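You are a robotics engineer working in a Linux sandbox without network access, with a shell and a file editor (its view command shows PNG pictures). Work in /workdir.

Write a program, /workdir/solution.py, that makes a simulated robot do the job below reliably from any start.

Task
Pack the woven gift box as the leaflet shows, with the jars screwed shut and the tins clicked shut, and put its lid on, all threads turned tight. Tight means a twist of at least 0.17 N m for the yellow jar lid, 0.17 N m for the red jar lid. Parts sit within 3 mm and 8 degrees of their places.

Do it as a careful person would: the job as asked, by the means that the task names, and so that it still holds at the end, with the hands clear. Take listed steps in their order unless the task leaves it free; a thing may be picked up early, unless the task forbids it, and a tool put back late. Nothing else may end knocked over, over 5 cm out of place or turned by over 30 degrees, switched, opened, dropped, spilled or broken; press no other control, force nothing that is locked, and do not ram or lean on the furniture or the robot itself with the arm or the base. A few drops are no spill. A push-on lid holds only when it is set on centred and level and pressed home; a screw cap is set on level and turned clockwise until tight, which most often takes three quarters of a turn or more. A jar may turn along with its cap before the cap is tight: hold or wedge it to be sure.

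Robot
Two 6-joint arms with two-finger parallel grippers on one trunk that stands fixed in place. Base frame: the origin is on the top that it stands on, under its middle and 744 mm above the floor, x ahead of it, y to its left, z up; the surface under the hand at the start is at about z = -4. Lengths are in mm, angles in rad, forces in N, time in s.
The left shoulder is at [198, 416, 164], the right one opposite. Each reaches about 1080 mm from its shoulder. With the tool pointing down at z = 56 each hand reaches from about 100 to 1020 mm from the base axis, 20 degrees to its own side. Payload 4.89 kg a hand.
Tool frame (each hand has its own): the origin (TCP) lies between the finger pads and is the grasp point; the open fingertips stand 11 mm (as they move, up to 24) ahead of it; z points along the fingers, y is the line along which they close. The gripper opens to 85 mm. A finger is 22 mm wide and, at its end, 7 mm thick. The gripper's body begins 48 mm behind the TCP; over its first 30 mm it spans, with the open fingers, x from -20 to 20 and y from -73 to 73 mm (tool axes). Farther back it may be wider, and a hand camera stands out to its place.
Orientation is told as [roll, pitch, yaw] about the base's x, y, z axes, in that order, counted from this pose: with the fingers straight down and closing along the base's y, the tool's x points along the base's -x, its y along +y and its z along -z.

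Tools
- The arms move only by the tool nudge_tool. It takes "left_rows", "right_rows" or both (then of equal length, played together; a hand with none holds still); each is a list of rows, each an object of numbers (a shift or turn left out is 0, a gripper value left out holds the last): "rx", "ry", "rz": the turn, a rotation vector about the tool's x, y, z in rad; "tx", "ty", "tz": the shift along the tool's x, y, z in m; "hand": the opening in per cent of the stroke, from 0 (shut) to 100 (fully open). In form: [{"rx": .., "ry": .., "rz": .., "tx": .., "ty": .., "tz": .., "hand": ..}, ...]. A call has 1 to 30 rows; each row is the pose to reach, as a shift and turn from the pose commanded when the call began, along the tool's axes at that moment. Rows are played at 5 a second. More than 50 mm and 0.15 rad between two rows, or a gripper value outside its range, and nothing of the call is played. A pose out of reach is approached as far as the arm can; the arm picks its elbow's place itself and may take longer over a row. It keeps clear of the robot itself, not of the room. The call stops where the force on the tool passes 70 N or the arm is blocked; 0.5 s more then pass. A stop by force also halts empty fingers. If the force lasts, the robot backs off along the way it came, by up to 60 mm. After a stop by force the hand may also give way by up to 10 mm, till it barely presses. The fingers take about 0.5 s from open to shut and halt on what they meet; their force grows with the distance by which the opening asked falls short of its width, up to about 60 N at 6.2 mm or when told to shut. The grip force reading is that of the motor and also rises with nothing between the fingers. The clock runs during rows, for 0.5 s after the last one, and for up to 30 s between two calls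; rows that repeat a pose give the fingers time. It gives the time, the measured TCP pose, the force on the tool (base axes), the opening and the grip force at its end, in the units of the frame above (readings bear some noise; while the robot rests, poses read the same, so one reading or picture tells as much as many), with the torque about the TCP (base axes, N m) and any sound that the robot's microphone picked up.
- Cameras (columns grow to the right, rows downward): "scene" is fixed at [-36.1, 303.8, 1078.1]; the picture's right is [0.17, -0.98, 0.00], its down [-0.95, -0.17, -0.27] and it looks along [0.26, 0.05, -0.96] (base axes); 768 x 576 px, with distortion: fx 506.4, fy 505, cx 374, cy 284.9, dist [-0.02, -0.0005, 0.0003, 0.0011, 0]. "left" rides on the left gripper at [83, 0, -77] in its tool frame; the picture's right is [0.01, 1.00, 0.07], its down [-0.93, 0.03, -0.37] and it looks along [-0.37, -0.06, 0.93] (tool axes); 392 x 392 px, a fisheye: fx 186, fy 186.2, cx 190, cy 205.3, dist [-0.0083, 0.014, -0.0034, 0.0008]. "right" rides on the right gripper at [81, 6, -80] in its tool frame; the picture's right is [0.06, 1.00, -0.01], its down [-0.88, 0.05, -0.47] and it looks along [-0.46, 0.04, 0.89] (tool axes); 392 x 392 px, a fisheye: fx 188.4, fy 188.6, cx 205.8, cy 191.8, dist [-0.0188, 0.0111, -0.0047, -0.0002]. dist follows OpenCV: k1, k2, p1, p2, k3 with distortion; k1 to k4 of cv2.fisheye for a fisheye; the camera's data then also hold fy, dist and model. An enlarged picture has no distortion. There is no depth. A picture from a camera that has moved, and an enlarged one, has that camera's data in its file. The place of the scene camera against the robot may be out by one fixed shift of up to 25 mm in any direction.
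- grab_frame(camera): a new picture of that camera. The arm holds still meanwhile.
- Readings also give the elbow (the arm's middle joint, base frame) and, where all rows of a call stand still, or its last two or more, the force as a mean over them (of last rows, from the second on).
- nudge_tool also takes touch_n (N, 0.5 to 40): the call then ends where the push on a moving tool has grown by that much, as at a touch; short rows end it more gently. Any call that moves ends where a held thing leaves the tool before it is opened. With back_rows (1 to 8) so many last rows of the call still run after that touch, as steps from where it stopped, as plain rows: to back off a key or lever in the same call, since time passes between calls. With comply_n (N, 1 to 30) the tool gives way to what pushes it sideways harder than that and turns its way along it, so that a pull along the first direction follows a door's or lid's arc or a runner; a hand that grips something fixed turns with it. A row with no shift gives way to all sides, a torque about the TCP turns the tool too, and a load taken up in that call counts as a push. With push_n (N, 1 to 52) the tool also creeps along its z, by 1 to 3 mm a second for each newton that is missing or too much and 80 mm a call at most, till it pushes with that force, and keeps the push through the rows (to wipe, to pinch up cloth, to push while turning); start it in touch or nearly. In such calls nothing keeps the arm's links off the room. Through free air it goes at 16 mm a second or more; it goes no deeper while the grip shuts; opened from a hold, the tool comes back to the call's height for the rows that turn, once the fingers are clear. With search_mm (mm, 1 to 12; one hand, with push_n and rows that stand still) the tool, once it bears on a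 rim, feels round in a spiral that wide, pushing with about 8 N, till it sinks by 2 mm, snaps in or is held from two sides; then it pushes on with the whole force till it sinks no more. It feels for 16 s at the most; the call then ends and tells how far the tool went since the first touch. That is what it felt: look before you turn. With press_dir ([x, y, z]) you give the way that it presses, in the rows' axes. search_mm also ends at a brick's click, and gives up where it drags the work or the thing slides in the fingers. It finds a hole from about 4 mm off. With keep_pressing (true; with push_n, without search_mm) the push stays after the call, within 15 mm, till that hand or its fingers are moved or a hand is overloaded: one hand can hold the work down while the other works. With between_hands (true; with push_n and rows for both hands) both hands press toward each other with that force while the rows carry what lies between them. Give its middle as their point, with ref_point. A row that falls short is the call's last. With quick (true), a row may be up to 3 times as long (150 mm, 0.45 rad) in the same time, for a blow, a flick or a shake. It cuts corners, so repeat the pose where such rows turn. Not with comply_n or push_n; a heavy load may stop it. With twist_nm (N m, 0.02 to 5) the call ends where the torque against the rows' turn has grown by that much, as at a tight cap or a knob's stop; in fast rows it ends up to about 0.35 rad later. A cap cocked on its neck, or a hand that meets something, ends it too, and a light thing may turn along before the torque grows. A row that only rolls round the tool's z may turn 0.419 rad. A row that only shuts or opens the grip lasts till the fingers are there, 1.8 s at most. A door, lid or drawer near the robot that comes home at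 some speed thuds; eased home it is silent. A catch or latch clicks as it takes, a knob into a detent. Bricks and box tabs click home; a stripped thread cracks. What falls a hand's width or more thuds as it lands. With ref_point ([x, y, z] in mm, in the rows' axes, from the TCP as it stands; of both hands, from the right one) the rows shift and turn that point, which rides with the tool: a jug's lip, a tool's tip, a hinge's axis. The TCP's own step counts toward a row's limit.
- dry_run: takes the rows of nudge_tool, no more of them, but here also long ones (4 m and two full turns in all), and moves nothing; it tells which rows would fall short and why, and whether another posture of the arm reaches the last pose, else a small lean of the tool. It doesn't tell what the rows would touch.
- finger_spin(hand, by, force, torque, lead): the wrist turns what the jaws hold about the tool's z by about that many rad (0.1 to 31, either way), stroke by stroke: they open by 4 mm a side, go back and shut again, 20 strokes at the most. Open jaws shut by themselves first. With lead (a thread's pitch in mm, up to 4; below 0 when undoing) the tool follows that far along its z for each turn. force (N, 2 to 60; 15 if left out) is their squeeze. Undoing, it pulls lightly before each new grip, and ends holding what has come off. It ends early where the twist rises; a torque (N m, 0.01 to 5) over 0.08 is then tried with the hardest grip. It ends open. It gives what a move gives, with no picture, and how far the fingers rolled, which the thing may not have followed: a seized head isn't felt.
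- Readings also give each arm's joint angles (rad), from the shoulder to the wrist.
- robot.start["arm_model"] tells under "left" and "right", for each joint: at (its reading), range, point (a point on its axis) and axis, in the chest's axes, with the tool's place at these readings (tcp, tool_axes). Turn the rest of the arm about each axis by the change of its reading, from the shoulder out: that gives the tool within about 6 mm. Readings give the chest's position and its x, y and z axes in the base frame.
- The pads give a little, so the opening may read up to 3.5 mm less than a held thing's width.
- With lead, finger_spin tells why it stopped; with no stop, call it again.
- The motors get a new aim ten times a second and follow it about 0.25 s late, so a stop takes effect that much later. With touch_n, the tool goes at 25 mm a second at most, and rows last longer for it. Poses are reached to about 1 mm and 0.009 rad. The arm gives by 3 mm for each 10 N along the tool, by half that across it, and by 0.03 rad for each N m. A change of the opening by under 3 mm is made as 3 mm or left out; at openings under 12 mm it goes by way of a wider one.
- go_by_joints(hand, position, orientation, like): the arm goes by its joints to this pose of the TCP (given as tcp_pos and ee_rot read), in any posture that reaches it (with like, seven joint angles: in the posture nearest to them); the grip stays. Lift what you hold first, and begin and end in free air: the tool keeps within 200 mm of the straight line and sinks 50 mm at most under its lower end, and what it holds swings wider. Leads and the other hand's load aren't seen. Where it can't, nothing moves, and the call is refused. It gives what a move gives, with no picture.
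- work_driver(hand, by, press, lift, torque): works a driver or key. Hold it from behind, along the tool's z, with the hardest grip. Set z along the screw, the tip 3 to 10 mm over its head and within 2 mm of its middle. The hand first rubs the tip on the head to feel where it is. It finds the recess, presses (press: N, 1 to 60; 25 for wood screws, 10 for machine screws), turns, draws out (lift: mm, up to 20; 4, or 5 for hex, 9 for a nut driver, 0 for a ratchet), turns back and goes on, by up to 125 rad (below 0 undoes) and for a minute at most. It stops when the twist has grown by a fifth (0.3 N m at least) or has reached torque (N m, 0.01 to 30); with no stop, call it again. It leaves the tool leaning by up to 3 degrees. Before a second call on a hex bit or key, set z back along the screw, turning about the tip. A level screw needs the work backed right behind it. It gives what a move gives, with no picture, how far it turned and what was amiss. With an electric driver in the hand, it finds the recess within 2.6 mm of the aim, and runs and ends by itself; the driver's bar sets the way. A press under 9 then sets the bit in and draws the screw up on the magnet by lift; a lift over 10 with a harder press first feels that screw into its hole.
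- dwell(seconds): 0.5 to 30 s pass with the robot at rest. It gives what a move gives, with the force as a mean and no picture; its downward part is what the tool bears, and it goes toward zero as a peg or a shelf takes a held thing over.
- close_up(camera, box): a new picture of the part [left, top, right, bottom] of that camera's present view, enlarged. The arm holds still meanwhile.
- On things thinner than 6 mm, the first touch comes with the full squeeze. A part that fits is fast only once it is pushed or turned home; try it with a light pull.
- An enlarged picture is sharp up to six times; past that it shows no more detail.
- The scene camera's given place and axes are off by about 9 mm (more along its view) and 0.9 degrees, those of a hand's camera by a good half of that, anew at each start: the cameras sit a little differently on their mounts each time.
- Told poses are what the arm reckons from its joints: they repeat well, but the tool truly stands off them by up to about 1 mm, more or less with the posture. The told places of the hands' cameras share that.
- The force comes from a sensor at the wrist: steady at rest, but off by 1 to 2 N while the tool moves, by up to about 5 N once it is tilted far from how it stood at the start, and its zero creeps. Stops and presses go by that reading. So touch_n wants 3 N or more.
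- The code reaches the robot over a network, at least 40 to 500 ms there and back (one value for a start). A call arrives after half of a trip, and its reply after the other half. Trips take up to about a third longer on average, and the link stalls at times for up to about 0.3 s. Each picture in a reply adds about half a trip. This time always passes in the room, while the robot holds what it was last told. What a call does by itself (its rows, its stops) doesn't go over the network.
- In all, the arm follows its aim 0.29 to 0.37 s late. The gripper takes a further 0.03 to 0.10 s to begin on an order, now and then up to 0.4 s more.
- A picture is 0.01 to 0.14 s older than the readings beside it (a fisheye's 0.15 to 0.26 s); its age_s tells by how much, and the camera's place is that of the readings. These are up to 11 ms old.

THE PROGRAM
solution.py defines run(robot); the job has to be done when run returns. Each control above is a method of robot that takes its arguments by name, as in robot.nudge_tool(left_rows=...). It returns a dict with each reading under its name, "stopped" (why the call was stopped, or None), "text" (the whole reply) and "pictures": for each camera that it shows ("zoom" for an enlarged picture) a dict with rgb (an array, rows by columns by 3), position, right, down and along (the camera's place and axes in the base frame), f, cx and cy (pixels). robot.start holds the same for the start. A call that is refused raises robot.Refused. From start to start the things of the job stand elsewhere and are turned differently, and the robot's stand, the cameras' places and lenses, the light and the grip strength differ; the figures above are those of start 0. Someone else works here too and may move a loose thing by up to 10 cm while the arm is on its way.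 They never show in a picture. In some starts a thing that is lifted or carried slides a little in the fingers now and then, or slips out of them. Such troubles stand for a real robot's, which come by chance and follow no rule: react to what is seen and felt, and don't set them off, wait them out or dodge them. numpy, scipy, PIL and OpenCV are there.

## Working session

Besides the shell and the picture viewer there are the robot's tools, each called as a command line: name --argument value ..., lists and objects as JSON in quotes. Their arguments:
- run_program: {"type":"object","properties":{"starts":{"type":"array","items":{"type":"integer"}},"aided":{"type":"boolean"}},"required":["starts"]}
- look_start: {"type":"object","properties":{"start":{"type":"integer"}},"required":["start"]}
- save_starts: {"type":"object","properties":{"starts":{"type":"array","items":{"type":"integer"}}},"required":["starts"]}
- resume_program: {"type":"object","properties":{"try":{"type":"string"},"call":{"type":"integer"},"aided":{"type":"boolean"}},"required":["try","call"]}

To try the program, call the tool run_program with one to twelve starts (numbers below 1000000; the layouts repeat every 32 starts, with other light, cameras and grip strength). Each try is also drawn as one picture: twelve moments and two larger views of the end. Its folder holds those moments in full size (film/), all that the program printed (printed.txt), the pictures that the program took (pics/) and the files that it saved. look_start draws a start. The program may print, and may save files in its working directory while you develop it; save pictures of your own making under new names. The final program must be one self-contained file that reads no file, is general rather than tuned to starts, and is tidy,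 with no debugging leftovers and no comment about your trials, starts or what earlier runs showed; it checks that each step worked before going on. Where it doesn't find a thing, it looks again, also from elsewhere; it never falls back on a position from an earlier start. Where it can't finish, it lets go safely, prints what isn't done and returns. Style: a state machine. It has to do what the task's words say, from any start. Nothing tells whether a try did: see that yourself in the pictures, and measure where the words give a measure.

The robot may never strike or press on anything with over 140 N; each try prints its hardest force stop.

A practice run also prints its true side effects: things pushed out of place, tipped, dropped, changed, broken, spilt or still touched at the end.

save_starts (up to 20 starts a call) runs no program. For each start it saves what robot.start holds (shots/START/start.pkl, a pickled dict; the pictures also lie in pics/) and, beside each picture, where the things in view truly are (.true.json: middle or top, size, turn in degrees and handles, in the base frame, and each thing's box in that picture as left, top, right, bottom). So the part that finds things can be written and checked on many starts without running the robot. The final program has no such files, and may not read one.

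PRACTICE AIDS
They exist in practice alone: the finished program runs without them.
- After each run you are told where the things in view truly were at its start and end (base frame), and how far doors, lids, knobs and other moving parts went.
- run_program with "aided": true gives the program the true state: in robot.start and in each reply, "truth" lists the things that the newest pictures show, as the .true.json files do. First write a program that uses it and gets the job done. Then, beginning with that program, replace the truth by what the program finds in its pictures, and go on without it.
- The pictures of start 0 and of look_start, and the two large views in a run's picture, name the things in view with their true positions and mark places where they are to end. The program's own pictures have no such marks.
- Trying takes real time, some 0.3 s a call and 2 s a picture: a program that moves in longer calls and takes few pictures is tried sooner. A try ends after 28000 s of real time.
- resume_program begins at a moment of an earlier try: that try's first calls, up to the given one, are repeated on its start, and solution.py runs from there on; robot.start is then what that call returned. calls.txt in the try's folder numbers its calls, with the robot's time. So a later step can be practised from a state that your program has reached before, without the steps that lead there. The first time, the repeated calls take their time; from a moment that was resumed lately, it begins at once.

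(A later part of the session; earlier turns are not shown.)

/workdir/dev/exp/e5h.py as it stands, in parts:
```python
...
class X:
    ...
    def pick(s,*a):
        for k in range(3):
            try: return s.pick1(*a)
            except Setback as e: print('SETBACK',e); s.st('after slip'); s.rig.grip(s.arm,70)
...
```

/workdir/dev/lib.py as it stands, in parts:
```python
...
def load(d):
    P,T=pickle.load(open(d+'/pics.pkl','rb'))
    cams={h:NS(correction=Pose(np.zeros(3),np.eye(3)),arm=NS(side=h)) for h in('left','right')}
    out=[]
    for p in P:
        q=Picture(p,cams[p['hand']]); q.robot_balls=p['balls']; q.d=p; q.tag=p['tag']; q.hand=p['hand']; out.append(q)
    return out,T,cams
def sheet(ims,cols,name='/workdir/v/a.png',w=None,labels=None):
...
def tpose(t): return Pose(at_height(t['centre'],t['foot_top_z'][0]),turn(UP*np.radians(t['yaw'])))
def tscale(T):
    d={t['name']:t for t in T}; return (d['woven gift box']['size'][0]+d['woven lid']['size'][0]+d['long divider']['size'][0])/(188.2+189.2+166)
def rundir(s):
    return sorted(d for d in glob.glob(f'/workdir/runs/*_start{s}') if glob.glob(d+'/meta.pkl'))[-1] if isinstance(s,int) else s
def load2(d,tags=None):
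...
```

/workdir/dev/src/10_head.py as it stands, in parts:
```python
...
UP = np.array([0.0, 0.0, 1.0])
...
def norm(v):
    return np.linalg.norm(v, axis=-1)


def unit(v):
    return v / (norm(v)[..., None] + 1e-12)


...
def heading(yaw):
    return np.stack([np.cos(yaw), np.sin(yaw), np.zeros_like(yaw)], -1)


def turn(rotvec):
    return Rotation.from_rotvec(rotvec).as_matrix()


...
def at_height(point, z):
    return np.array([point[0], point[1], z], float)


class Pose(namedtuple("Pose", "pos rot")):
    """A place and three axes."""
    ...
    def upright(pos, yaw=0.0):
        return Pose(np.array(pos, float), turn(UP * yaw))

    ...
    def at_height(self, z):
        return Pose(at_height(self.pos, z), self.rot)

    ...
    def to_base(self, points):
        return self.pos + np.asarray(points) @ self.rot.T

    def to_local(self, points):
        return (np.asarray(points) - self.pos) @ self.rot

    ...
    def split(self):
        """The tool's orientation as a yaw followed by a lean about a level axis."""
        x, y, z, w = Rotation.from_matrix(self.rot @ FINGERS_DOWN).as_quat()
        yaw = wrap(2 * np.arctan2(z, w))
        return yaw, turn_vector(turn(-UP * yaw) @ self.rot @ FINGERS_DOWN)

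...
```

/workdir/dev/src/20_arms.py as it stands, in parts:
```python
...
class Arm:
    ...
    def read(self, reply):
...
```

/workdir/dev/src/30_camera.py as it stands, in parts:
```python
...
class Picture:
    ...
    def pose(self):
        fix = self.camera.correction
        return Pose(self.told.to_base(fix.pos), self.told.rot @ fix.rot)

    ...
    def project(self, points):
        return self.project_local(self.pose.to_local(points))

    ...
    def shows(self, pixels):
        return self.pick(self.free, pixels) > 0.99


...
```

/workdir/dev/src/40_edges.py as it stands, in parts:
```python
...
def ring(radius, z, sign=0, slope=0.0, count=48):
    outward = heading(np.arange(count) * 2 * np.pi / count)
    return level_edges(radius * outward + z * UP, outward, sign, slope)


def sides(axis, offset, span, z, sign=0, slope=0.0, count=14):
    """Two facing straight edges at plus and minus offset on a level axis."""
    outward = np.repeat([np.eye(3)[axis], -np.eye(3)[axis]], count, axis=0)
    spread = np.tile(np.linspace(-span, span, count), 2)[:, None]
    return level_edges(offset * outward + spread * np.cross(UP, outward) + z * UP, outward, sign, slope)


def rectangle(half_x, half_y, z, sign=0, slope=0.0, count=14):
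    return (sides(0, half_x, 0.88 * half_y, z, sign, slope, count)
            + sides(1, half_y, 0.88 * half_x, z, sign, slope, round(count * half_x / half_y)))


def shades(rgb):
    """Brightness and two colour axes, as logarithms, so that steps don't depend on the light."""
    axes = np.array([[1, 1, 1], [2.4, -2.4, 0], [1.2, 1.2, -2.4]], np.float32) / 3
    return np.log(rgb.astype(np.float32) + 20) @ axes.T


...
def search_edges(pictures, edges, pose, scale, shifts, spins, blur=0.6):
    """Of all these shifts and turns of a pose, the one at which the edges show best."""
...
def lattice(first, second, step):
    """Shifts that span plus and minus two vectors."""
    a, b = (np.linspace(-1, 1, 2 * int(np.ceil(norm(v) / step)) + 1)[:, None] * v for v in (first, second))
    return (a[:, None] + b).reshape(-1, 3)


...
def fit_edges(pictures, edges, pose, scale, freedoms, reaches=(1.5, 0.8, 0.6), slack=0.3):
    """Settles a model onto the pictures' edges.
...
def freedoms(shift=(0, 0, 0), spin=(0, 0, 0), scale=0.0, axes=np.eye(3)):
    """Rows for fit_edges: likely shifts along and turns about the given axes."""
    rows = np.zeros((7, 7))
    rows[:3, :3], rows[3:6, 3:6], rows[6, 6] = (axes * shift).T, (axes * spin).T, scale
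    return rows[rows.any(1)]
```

View /workdir/v/a.png

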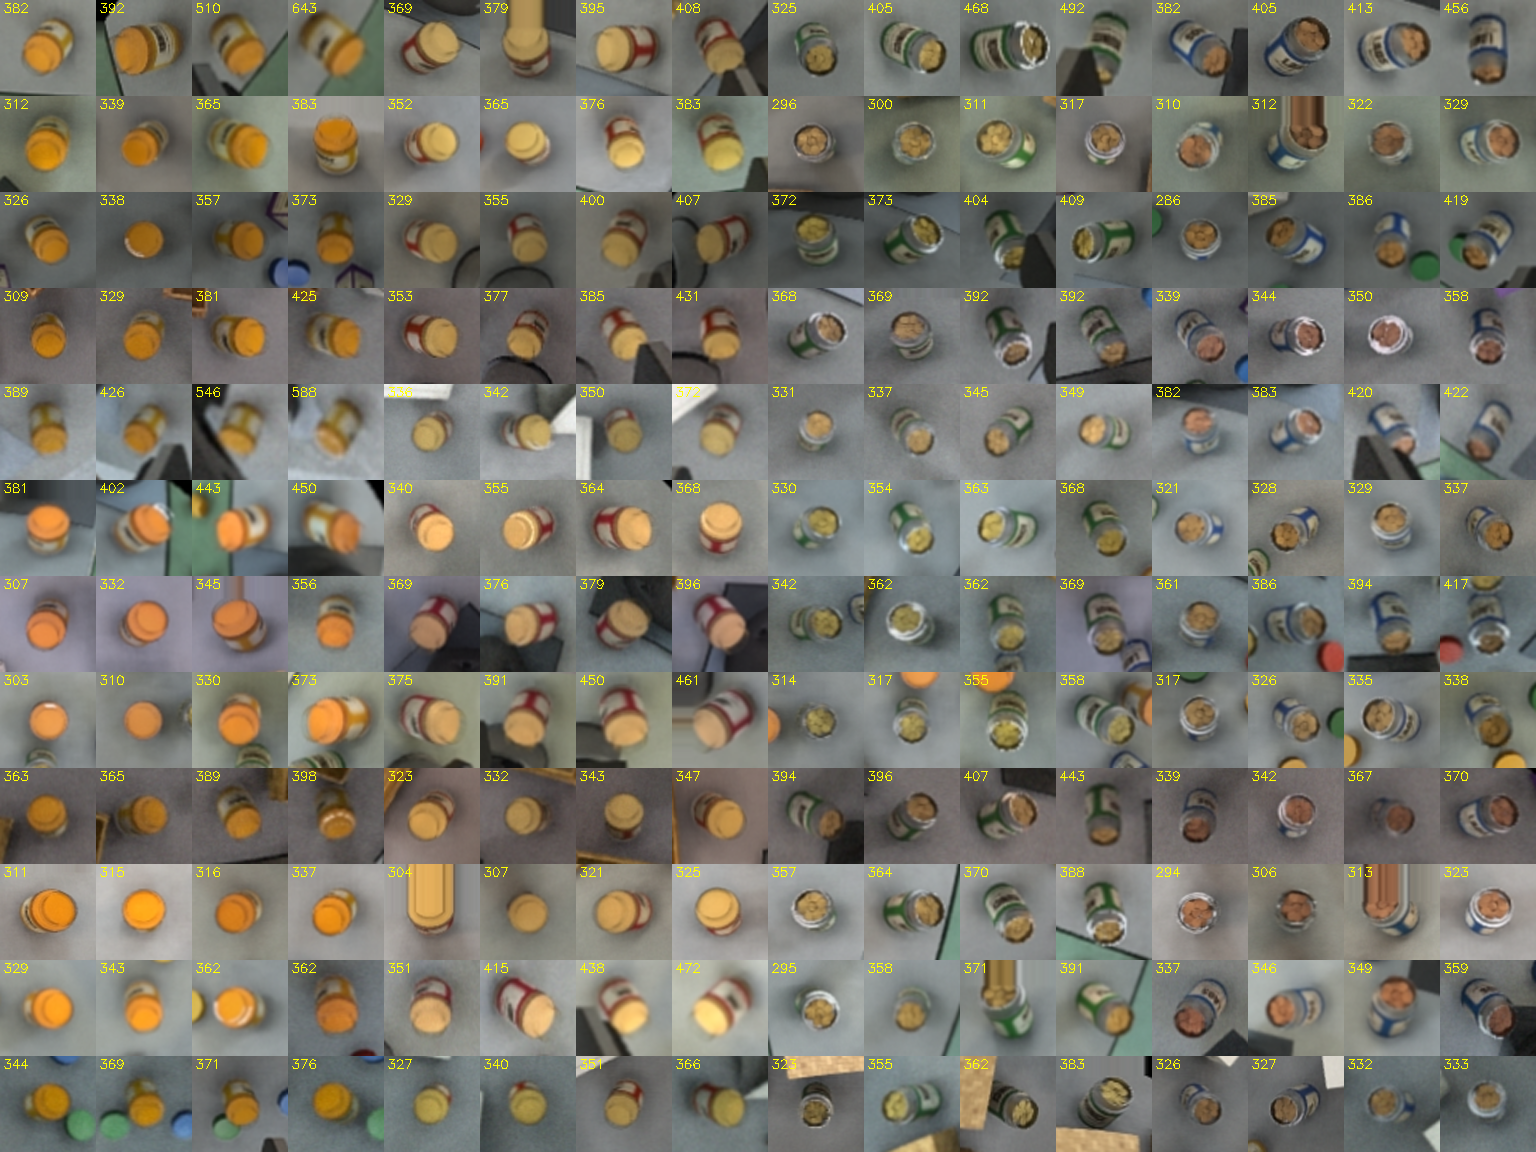

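```bash
cd /workdir; ls runs; cat > dev/d4.py <<'E'
exec(open('dev/lib.py').read())
import collections
for d in sorted(glob.glob('runs/01[0-6]*')):
    try: P,T,c=load(d)
    except Exception as e: print(d,e); continue
    print(d,len(P),sorted(f.split('/')[-1] for f in glob.glob(d+'/state*'))[:2],[(k,v) for k,v in collections.Counter(p.d.get('name') for p in P).items()])
E
python3 dev/d4.py
```

```text
002_start1
004_start0
005_start2
006_start1
007_start21
008_start0
008_start29
008_start3
009_start13
010_start28
011_start28
012_start28
013_start60
014_start60
015_start60
016_start60
017_start100
017_start101
017_start104
017_start105
017_start106
017_start108
017_start109
017_start110
017_start115
017_start123
017_start127
017_start96
runs/010_start28 Ran out of input
runs/011_start28 48 ['state_117.pkl', 'state_136.pkl'] [('short divider', 18), ('woven gift box', 6), ('yellow turmeric jar', 6), ('red ginger jar', 6), ('green fingerroot tin', 6), ('blue galangal tin', 6)]
runs/012_start28 26 ['state_38.pkl', 'state_63.pkl'] [('yellow jar lid', 15), ('yellow turmeric jar', 1), ('red jar lid', 9), ('red ginger jar', 1)]
runs/013_start60 78 ['state_124.pkl', 'state_174.pkl'] [(None, 9), ('woven gift box', 9), ('yellow turmeric jar', 7), ('red ginger jar', 7), ('blue galangal tin', 7), ('yellow jar lid', 15), ('red jar lid', 17), ('blue tin lid', 7)]
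runs/014_start60 7 [] [('yellow jar lid', 7)]
runs/015_start60 46 ['state_100.pkl', 'state_119.pkl'] [('yellow turmeric jar', 4), ('green fingerroot tin', 7), ('green tin lid', 13), ('white tea carton', 6), ('woven gift box', 3), ('purple tea carton', 6), ('woven lid', 7)]
runs/016_start60 20 [] [('yellow turmeric jar', 20)]
```

```bash
cd /workdir; cat > dev/d4.py <<'E'
exec(open('dev/lib.py').read())
ims=[];lab=[]
def add(d,names,tags=('above','pre','lifted','hover','after')):
    P,T,c=load('runs/'+d)
    for n in names:
        for tg in tags:
            L=[p for p in P if p.d.get('name')==n and p.tag==tg]
            ims.append(L[0].rgb if L else np.zeros((392,392,3))); lab.append(n[:12]+' '+tg)
add('011_start28',['short divider','red ginger jar','blue galangal tin'])
add('013_start60',['red jar lid'])
add('015_start60',['green tin lid','white tea carton','purple tea carton','woven lid'])
sheet(ims[:20],5,labels=lab,w=300); sheet(ims[20:],5,labels=lab,w=300,name='v/b.png')
E
python3 dev/d4.py
```

```text
(no output)
```

View /workdir/v/a.png

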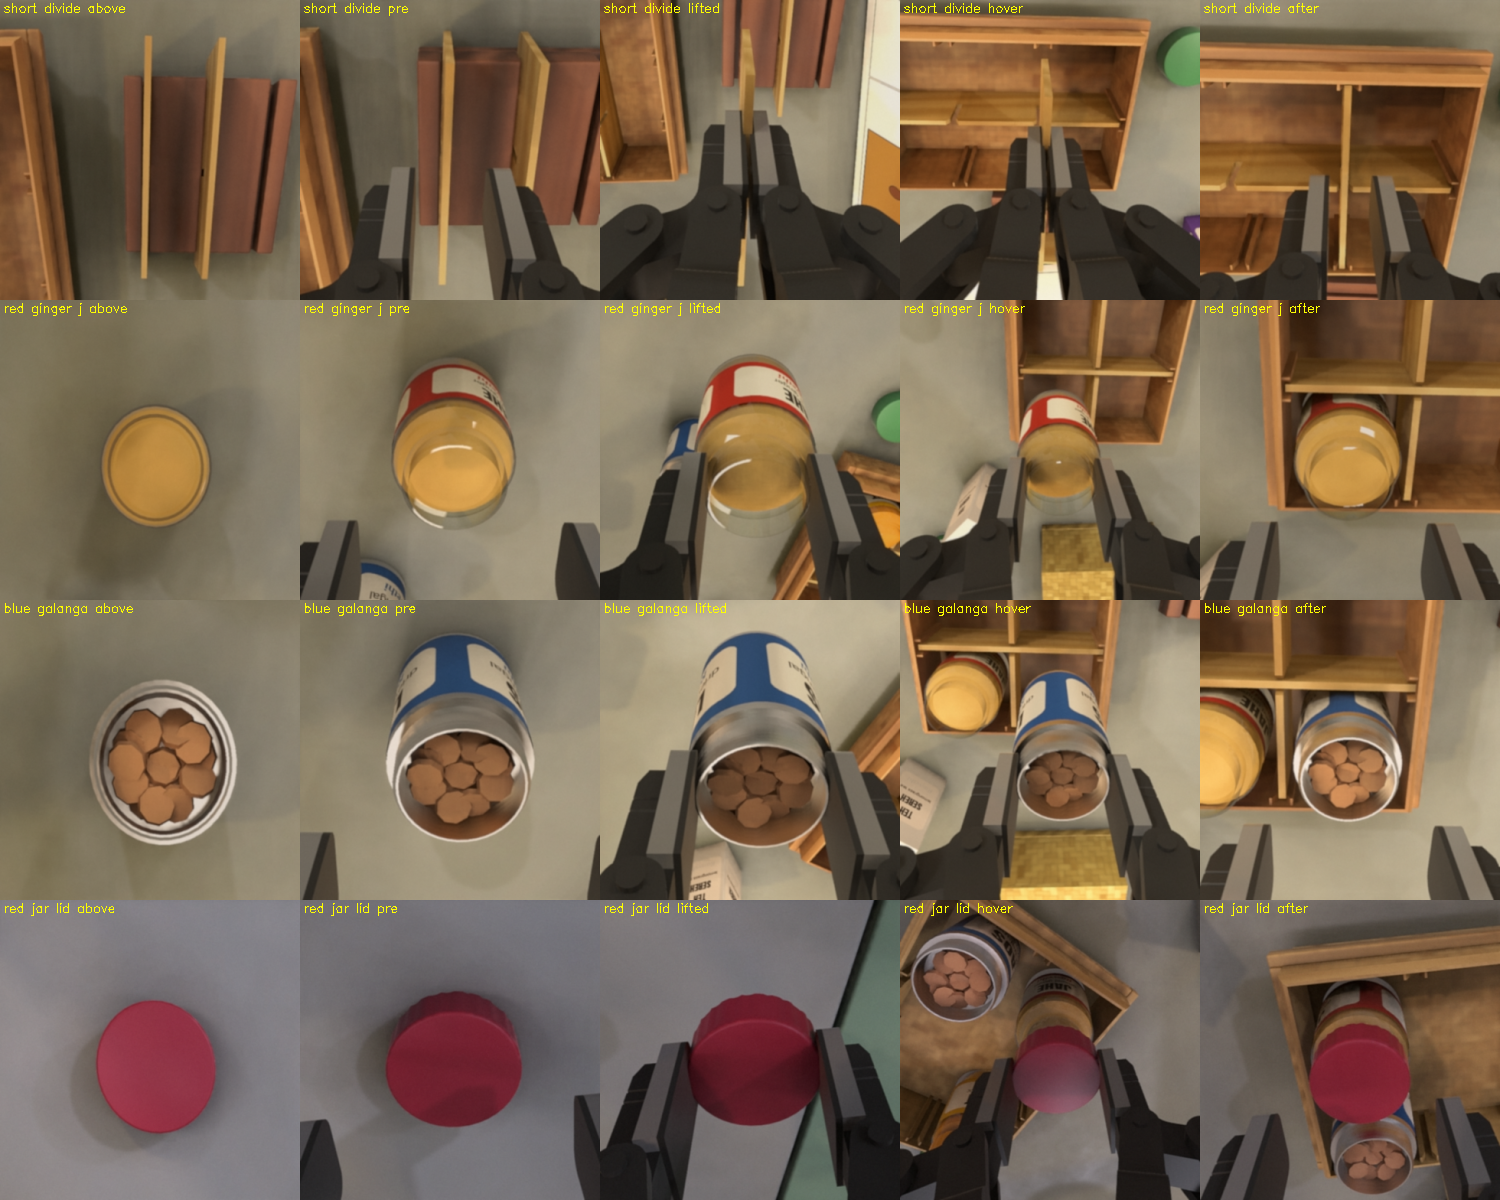

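View /workdir/v/b.png

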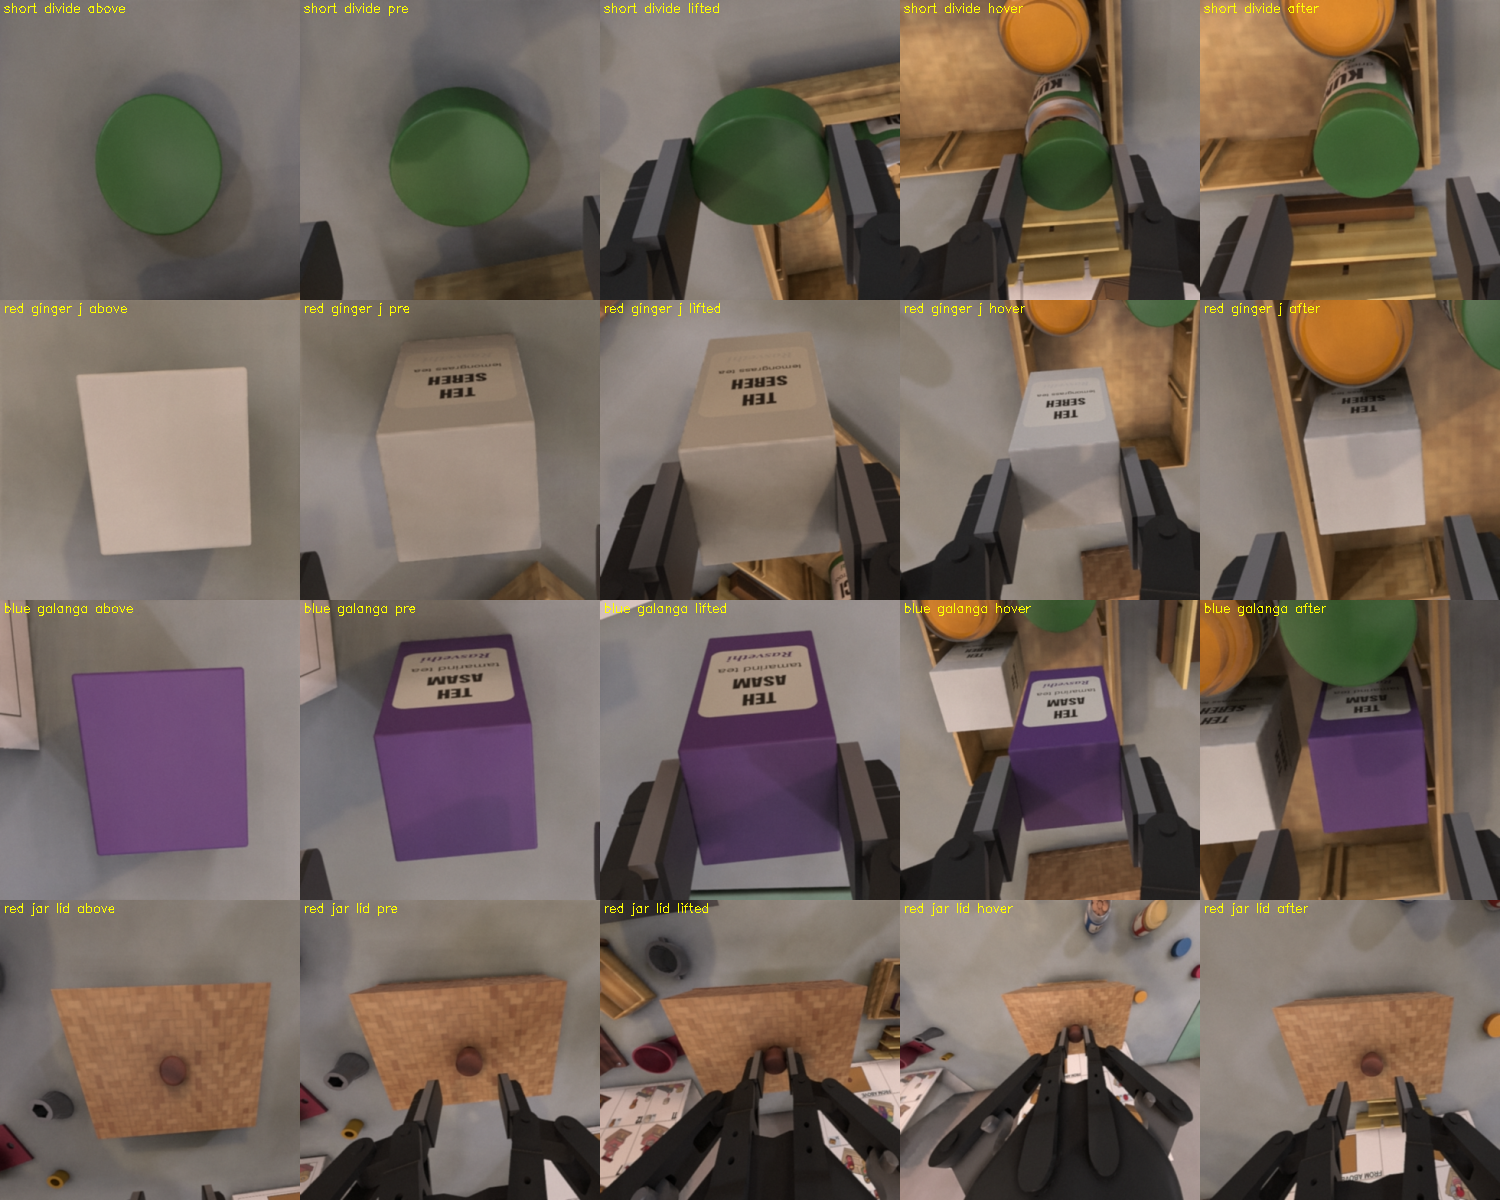

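```bash
cd /workdir; cat > dev/d5.py <<'E'
exec(open('dev/lib.py').read())
ims=[];lab=[]
def add(d,names):
    P,T,c=load('runs/'+d); st=pickle.load(open(sorted(glob.glob('runs/'+d+'/state*'))[0],'rb')); c['left'].correction=Pose(*st[0]); s=st[1]
    for n in names:
        a=[p for p in P if p.d.get('name')==n and p.tag=='above'][0]; b=[p for p in P if p.d.get('name')==n and p.tag=='pre'][0]
        t=[t for t in a.d['truth'] if t['name']==n][0]; g=Pose(*b.d['guess']); R=22 if 'jar' in n else 21
        if 'tin' in n:
            E=ring(17.9,72,1)+ring(17.1,72,-1); g=Pose.upright(at_height(t['centre'],g.pos[2]))
            g=search_edges([a,b],E,g,s,lattice(np.array([1.5,0,0]),np.array([0,1.5,0]),.3),[UP*0],.3)
            f=fit_edges([a,b],E,g,s,freedoms((2,2,2)),reaches=(.6,.6)); print(n,f.pose.pos-tpose(t).pos,g.pos[2]-tpose(t).pos[2],f.support); g=f.pose
        th=np.linspace(0,2*np.pi,360); r=np.arange(26,10,-.04)
        im=a.pick(a.rgb,a.project(g.pos+s*(r[:,None,None]*heading(th)+72*UP))).copy()
        for k in range(11,26): y=int((26-k)/.04); cv2.line(im,(0,y),(8,y),(0,255,0)); cv2.putText(im,str(k),(10,y+4),0,.35,(0,255,0))
        ims.append(im); lab.append(n[:8]+' cam z %.0f'%((a.pose.pos[2]-g.pos[2])/s))
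        v=b.pose.pos-g.pos; th=np.arctan2(v[1],v[0])+np.linspace(-1.4,1.4,360); z=np.arange(76,-4,-.2)
        im=b.pick(b.rgb,b.project(g.pos+s*(R*heading(th)+z[:,None,None]*UP))).copy()
        for k in range(0,75,5): y=int((76-k)/.2); cv2.line(im,(172,y),(180,y),(0,255,0)); cv2.putText(im,str(k),(182,y+4),0,.35,(0,255,0))
        ims.append(im); lab.append('')
add('011_start28',['red ginger jar','yellow turmeric jar','blue galangal tin','green fingerroot tin'])
add('013_start60',['blue galangal tin','red ginger jar'])
sheet(ims,4,labels=lab)
E
python3 dev/d5.py
```

```text
blue galangal tin [-0.18  0.06  0.6 ] 1.259890442371173 0.9270833333333334
green fingerroot tin [-0.19 -0.65  0.83] 1.259890442371173 0.9791666666666666
blue galangal tin [-0.01 -0.05  0.13] 0.8646074823709484 0.9114583333333334
```

View /workdir/v/a.png

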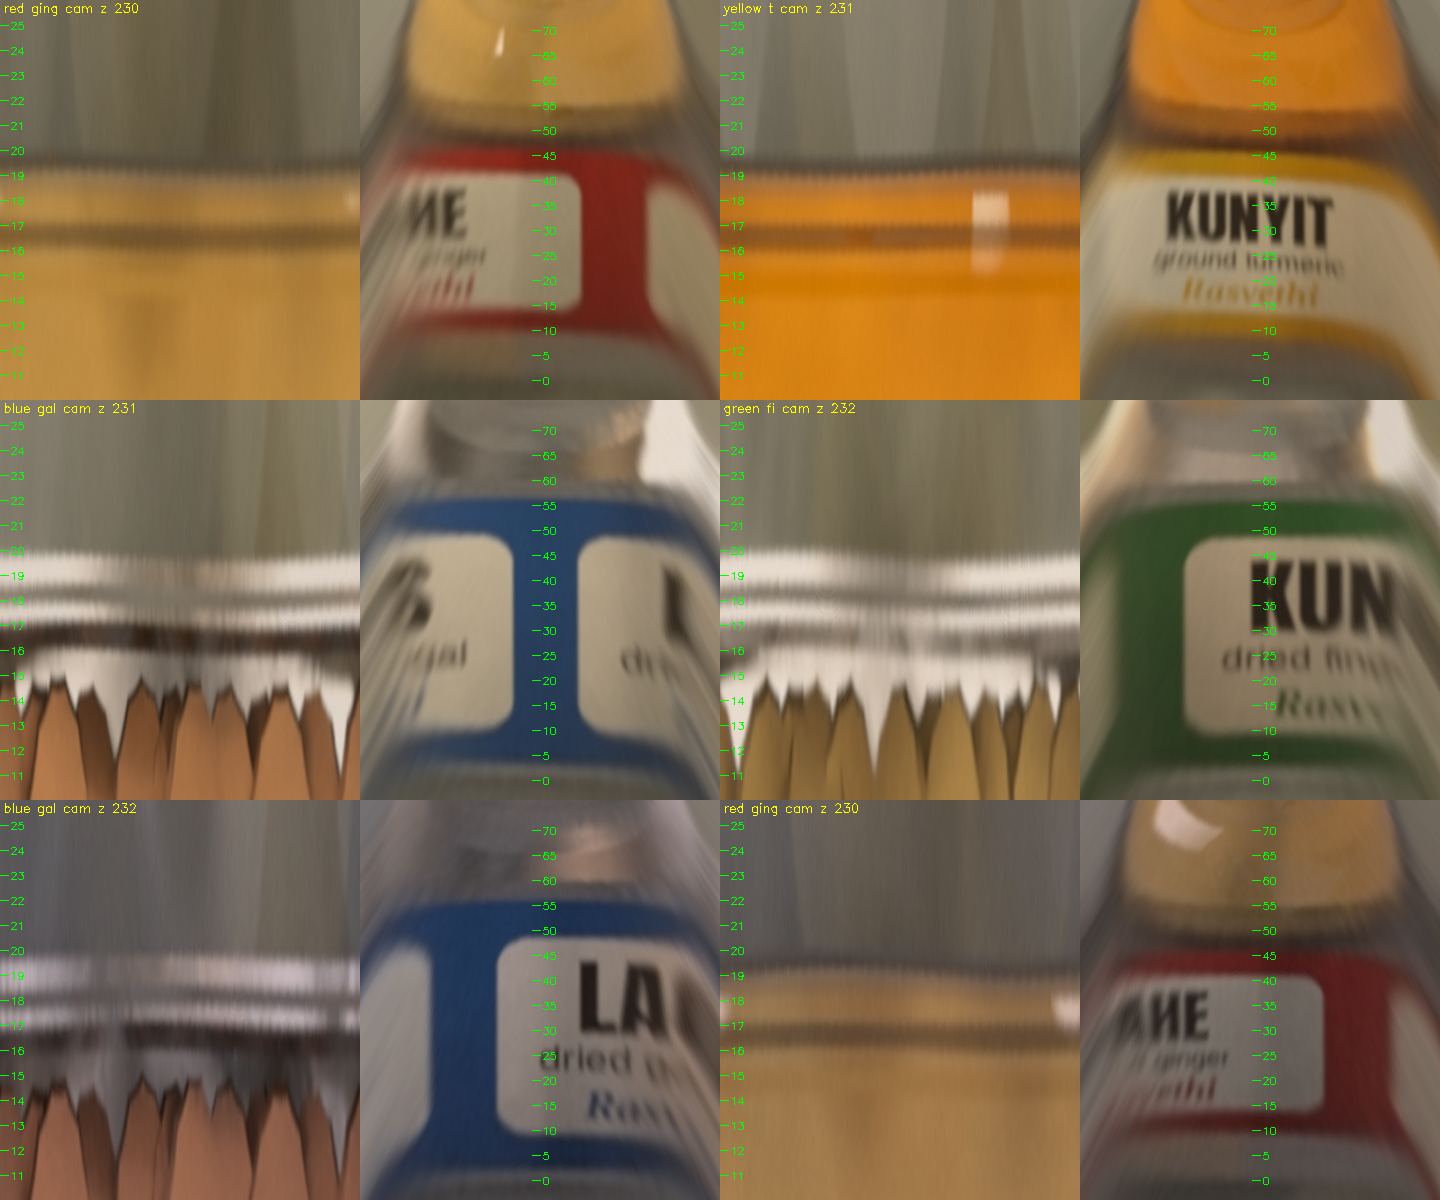

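```bash
cd /workdir
cat > dev/d6.py <<'E'
exec(open('dev/lib.py').read())
import warnings,collections; warnings.simplefilter('ignore')
X,Y=np.meshgrid(np.arange(680,-100,-7.5),np.arange(950,-420,-7.5),indexing='ij')
R=collections.defaultdict(list)
for s in (96,100,101,104,105,106,108,109,110,115,123,127):
    P,T,c=load2(s,'survey'); F=pickle.load(open(rundir(s)+'/fix.pkl','rb')); sc=tscale(T.values())
    for h in c: c[h].correction=Pose(*F[h])
    S=[shades(p.rgb) for p in P]
    def stack(pts,nrm=None):
        o=[]
        for p,im in zip(P,S):
            px=p.project(pts); v=p.pick(im,px); v[~p.shows(px)]=np.nan
            d=unit(p.pose.pos-pts); v[d[...,2]<.55]=np.nan
            if nrm is not None: v[(d*nrm).sum(-1)<.4]=np.nan
            o.append(v)
        return np.array(o)
    g=stack(np.stack([X,Y,0*X-4],-1)); off=np.zeros((len(P),1,1,3),'f4')
    for k in range(4): off=np.nanmedian(g-np.nanmedian(g-off,0),(1,2),keepdims=True)
    m=np.nanmedian(g-off,0)[(X>100)&(X<450)&(Y>-150)&(Y<450)]; mode=np.nanmedian(m,0)
    for k in range(8): w=np.nan_to_num(np.exp(-norm((m-mode)/[.3,.05,.05])**2)); mode=np.nansum(m*w[:,None],0)/w.sum()
    off=(off+mode)[:,0]
    def col(t,pts,nrm=None):
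        v=stack(tpose(t).to_base(pts*sc),None if nrm is None else nrm@tpose(t).rot.T)-off; return np.nanmedian(v,(0,1))
    h=heading(np.arange(24)*np.pi/12)
    for n,t in T.items():
        if 'jar lid' in n or 'tin lid' in n: R[n].append(col(t,10*h+15*UP))
        elif n.endswith('jar'): R[n].append(col(t,10*h+60*UP)); R[n+' band'].append(col(t,22*h+43.5*UP,h))
        elif n.endswith('tin'): R[n].append(col(t,8*h+64*UP)); R[n+' band'].append(col(t,21*h+52.5*UP,h))
        elif 'carton' in n: R[n].append(col(t,10*h+75*UP))
        elif n=='woven lid': R[n].append(col(t,45*h+62*UP)); R['knob'].append(col(t,5*h+82*UP))
        elif 'gift box' in n: R[n].append(col(t,40*h+48*UP))
for n,v in R.items():
    v=np.array(v); print('%-26s'%n,'L',np.round(v[:,0]*100).astype(int),'\n   hue',np.round(np.degrees(np.arctan2(v[:,2],v[:,1]))).astype(int),'sat',np.round(norm(v[:,1:])*100).astype(int))
E
python3 dev/d6.py
```

```text
woven gift box             L [-18  -9  -8  -6 -26  -1 -17 -33 -18  -8 -28  -8] 
   hue [72 61 71 61 66 60 69 67 73 66 64 65] sat [44 44 51 41 45 35 46 45 49 48 48 42]
woven lid                  L [ 19   1   0  28   3  -1  10  -7   9 -13  -8  26] 
   hue [68 77 75 62 73 73 72 64 76 75 69 65] sat [51 63 53 41 36 45 48 40 48 43 41 35]
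knob                       L [-17 -38 -40 -13 -32 -40 -28 -45 -26 -51 -41 -13] 
   hue [49 63 61 41 58 56 54 44 60 58 49 45] sat [42 53 47 35 33 38 40 35 39 37 36 29]
yellow turmeric jar        L [-16 -28 -13  -9 -21  -9  -1   2   3 -26 -12 -22] 
   hue [72 74 72 75 73 63 62 62 74 73 69 76] sat [ 90 114  94 104  75  78  76  67  81 115  93 120]
yellow turmeric jar band   L [-32 -18 -34 -24 -34 -17 -17 -23 -34 -24 -28 -27] 
   hue [73 71 72 74 70 63 61 62 76 66 66 73] sat [59 38 57 48 40 45 38 45 55 50 63 58]
red ginger jar             L [11 17  5 17  5 17 -3  4 18  3 18 12] 
   hue [71 74 72 74 73 65 63 62 76 70 66 75] sat [41 46 43 49 42 44 39 42 41 50 42 54]
red ginger jar band        L [-66 -24 -40 -53 -36 -35 -56 -51 -46 -37 -28 -39] 
   hue [47 51 48 52 55 36 40 35 58 47 40 56] sat [43 39 36 59 32 33 39 39 39 36 36 50]
green fingerroot tin       L [-15  -1  -7  -3   1 -14 -11  -7  -1 -20 -19  -1] 
   hue [74 66 77 65 67 77 77 76 70 69 69 75] sat [45 38 46 31 40 46 41 38 33 37 47 43]
green fingerroot tin band  L [-68 -37 -52 -65 -42 -58 -59 -61 -44 -62 -67 -65] 
   hue [138 114 145 141 131 142 134 139 152 128 137 134] sat [27 21 24 22 14 21 20 21 15 24 26 17]
blue galangal tin          L [-22 -19  -6  -6 -12 -21 -23 -18 -11 -20 -32 -12] 
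   hue [61 49 64 48 51 63 64 63 52 51 48 62] sat [43 36 47 32 33 45 38 38 30 39 44 41]
blue galangal tin band     L [-60 -30 -31 -62 -39 -52 -60 -52 -56 -62 -63 -45] 
   hue [-117 -120 -114 -119 -121 -112 -114 -106 -121 -121 -121 -114] sat [25 32 28 29 21 24 21 26 22 16 23 20]
purple tea carton          L [-21 -23   1   5 -13 -13 -31 -16  -7 -17 -21   6] 
   hue [-41 -55 -50 -53 -45 -46 -42 -42 -58 -40 -49 -44] sat [41 39 36 32 37 31 35 34 36 42 41 32]
white tea carton           L [51 44 39 56 50 47 28 39 51 35 28 61] 
   hue [ 75  19  76  51  51  29  65 -33  71  86  55  69] sat [5 2 9 5 1 3 7 1 6 7 2 6]
yellow jar lid             L [-20  -7  11  31  -5  -9 -13  -3   8  -8 -19   1] 
   hue [80 84 79 70 82 80 82 71 81 81 80 73] sat [134 138  76  71  84  89 114  62  77  80  91  80]
red jar lid                L [-11 -15 -19 -16 -36 -38 -31 -50  -5 -34 -38 -18] 
   hue [29 44 38 16 37 37 37 21 39 39 31 24] sat [78 88 73 80 72 80 79 75 56 71 70 70]
green tin lid              L [-33 -15 -30  -2 -55 -27 -31 -48 -23 -35 -48  -1] 
   hue [155 167 167 149 164 162 165 149 167 168 167 150] sat [50 42 42 35 40 31 40 33 35 35 36 26]
blue tin lid               L [-18  -3  -3  12 -38 -20 -25 -28 -13 -31 -44  -5] 
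   hue [-123 -113 -112 -124 -116 -114 -117 -118 -116 -115 -120 -122] sat [67 56 44 45 49 40 56 48 48 56 47 46]
```

```bash
cd /workdir
cat > dev/d7.py <<'E'
exec(open('dev/lib.py').read())
ims=[];lab=[]
def moved(E,u,v): return E._replace(points=E.points+[u,v,0])
for s in (101,104,105,106,108,115,123,127):
    P,T,c=load2(s,('leaflet','survey')); F=pickle.load(open(rundir(s)+'/fix.pkl','rb'))
    for h in c: c[h].correction=Pose(*F[h])
    l=T['leaflet']; yaw=np.radians(l['yaw']); W=l['size'][0]
    lp=Pose(np.array(l['centre']),turn(UP*yaw)@turn([np.radians(55),0,0])); k=W/420
    p=[p for p in P if p.tag=='leaflet'][1]
    E=rectangle(51,32,0,-1); g=lp@Pose.upright(np.array([.24,-.2715,0])*W)
    g=search_edges([p],E,g,k,lattice(g.rot[:,0]*25,g.rot[:,1]*25,1.5),[UP*0],2)
    V=[p]+[q for q in P if q.tag=='survey' and norm(q.pose.pos-g.pos)<500]
    f=fit_edges(V,E,g,k,freedoms((9,9,9),(.05,0,.05),.05,g.rot),reaches=(6,3,2),slack=.6); g=f.pose; k=f.scale
    print(s,l['size'],'k',round(k,3),'k/W',round(k/W*420,3),'z/k',((g.pos[2]-T['woven lid']['foot_top_z'][0])/k).round(1),'tilt',np.degrees(np.arccos(g.rot[2,2])).round(1),'sup',round(f.support,2),lp.to_local(g.pos)/W*420,'s',round(tscale(T.values()),3))
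    U,Vv=np.meshgrid(np.arange(-330,130,1.),np.arange(290,-70,-1.))
    im=p.pick(p.rgb,p.project(g.to_base(np.stack([U,Vv,0*U],-1)*k))).copy(); ims.append(im); lab.append(s)
ims.append(np.mean(ims,0)); lab.append('mean')
sheet(ims,3,labels=lab,w=520); cv2.imwrite('v/b.png',cv2.resize(ims[-1][:,:,::-1],None,fx=3,fy=3,interpolation=cv2.INTER_CUBIC))
E
python3 dev/d7.py
```

```text
101 [429.0, 197.0, 271.0] k 0.994 k/W 0.973 z/k 43.8 tilt 52.8 sup 0.56 [ 100.11 -115.84    9.43] s 0.999
104 [437.0, 200.0, 276.0] k 1.022 k/W 0.982 z/k 45.8 tilt 53.0 sup 0.61 [ 101.27 -113.37    9.13] s 0.931
105 [419.0, 192.0, 265.0] k 0.974 k/W 0.976 z/k 44.9 tilt 51.9 sup 0.58 [ 100.46 -115.02    9.93] s 0.957
106 [418.0, 192.0, 264.0] k 0.984 k/W 0.989 z/k 45.4 tilt 50.1 sup 0.56 [ 101.7  -113.65    9.28] s 1.008
108 [400.0, 183.0, 252.0] k 0.927 k/W 0.974 z/k 47.4 tilt 52.5 sup 0.61 [ 100.77 -114.11   12.73] s 1.042
115 [391.0, 179.0, 247.0] k 0.916 k/W 0.984 z/k 46.5 tilt 52.6 sup 0.58 [ 100.55 -113.55   11.53] s 1.005
123 [390.0, 179.0, 246.0] k 0.899 k/W 0.969 z/k 46.1 tilt 54.3 sup 0.56 [ 100.45 -114.75   10.85] s 1.078
127 [432.0, 198.0, 273.0] k 1.003 k/W 0.975 z/k 44.5 tilt 54.7 sup 0.52 [ 100.87 -115.7    10.47] s 0.962[ WARN:0@2.524] global loadsave.cpp:1063 imwrite_ Unsupported depth image for selected encoder is fallbacked to CV_8U.
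```

View /workdir/v/a.png

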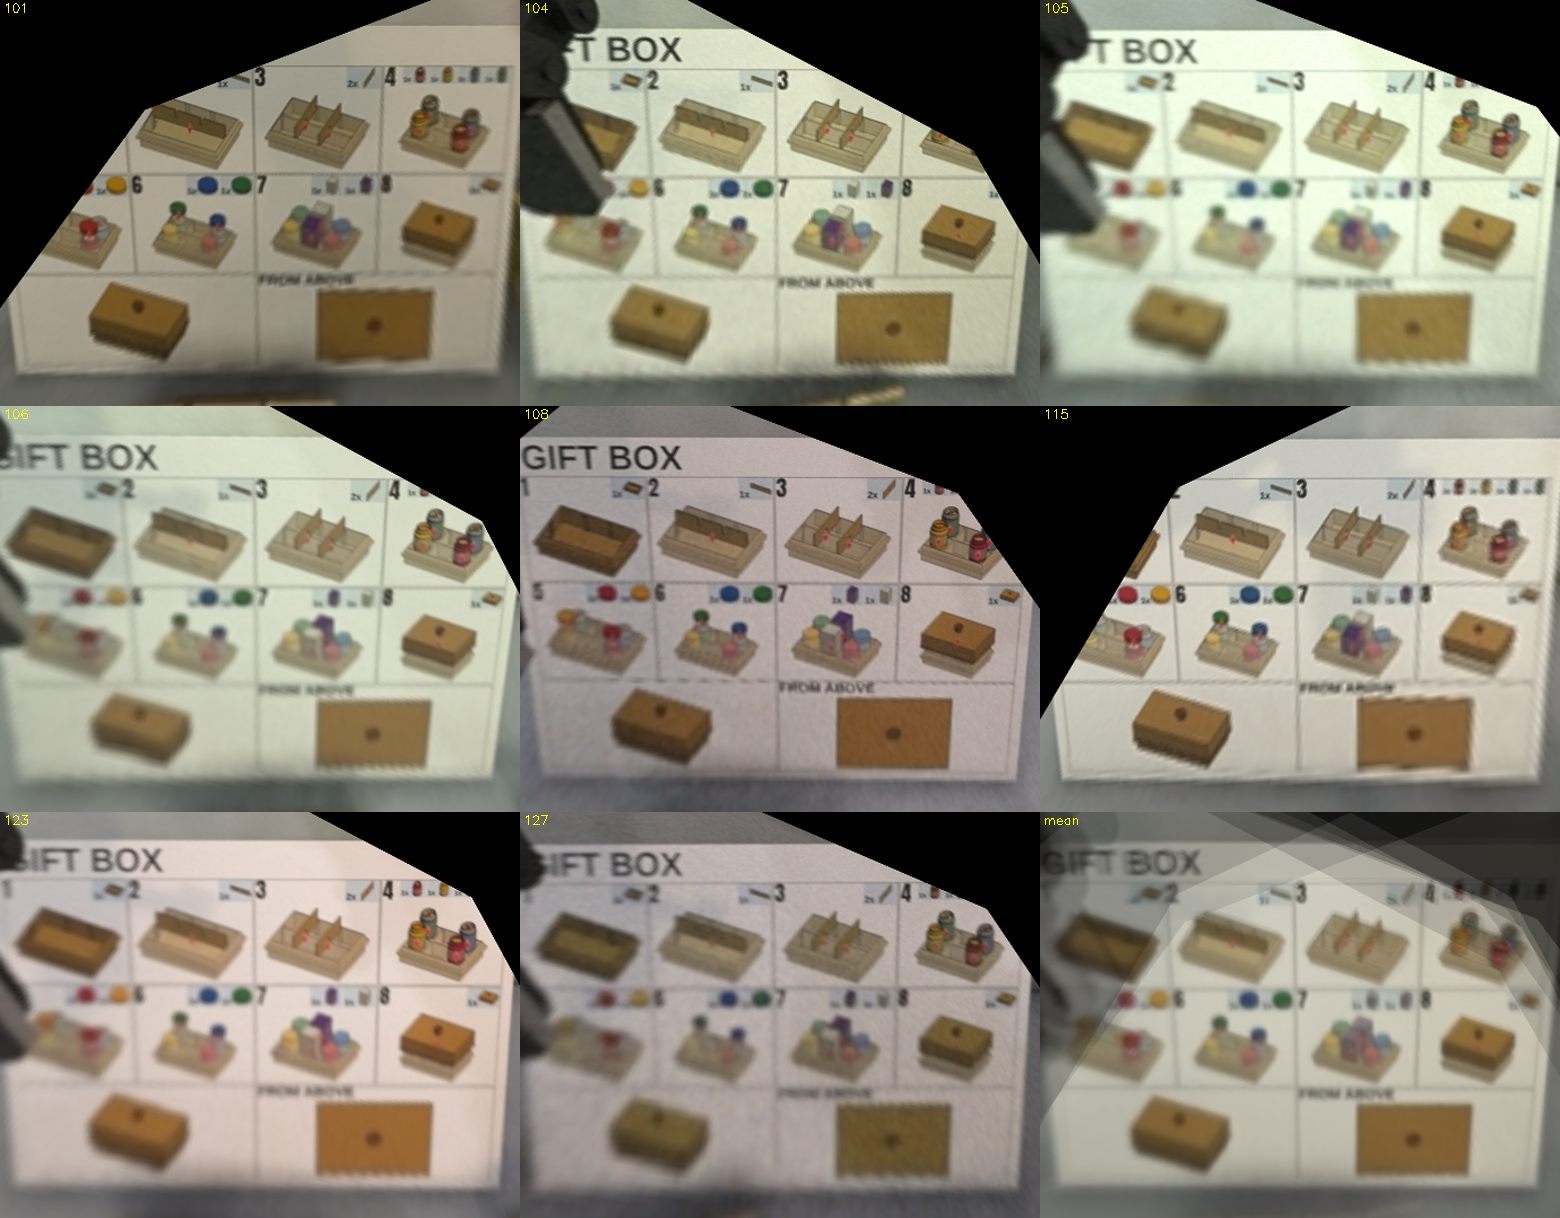

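```bash
cd /workdir; cat > dev/d7.py <<'E'
exec(open('dev/lib.py').read())
import warnings; warnings.simplefilter('ignore')
A=[];B={}
for s in (101,104,105,106,108,115,123,127):
    P,T,c=load2(s,('leaflet','survey')); F=pickle.load(open(rundir(s)+'/fix.pkl','rb'))
    for h in c: c[h].correction=Pose(*F[h])
    l=T['leaflet']; yaw=np.radians(l['yaw']); W=l['size'][0]; k=W/420
    lp=Pose(np.array(l['centre']),turn(UP*yaw)@turn([np.radians(55),0,0]))@Pose.upright([0,-162*k,4.5])
    print(lp.pos[2]-T['woven lid']['foot_top_z'][0],end=' ')
    L=[p for p in P if p.tag=='leaflet']
    U,Vv=np.meshgrid(np.arange(-225,225,.5),np.arange(335,-15,-.5))
    for p in L[1:]:
        px=p.project(lp.to_base(np.stack([U,Vv,0*U],-1)*k)); im=p.pick(p.rgb,px).astype('f4'); im[~p.shows(px)]=np.nan; A.append(im/np.nanpercentile(im,70,axis=(0,1))*220)
    U,Vv=np.meshgrid(np.arange(0,102,.25),np.arange(180,92.5,-.25)); p=L[3]
    B.setdefault(s in(101,104,105,115),[]).append(p.pick(p.rgb,p.project(lp.to_base(np.stack([U,Vv,0*U],-1)*k))))
im=np.clip(np.nan_to_num(np.nanmedian(A,0)),0,255).astype('uint8')
g=im.mean(2)
print('\nrows',[335-.5*i for i in range(3,697) if (r:=np.median(g[i-3:i+4,60:840],1))[3]==r.min() and min(r[0],r[6])-r[3]>6])
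print('cols',[-225+.5*i for i in range(3,897) if (r:=np.median(g[130:480,i-3:i+4],0))[3]==r.min() and min(r[0],r[6])-r[3]>6])
for u in range(-200,201,50): cv2.putText(im,'|%d'%u,(2*(u+225)-1,695),0,.35,(255,0,0))
for v in range(0,330,25): cv2.putText(im,'-%d'%v,(0,2*(335-v)+3),0,.35,(255,0,0))
o=[]
for b in B.values():
    m=np.mean(b,0).astype('uint8')
    for u in range(10,100,10):
        for v in range(100,180,10): cv2.circle(m,(4*u,4*(180-v)),2 if u%50==0 or v%50==0 else 1,(255,0,0),-1)
    o.append(m)
sheet([np.hstack([im,np.vstack(o)])],1)
E
python3 dev/d7.py
```

```text
2.034834977874141 2.5071658126395278 2.194421434417393 2.5103800800717124 2.197635701849549 2.0412635127384817 2.357222158392787 2.0869590409111822 
rows [178.0]
cols [-111.0, -2.0]
```

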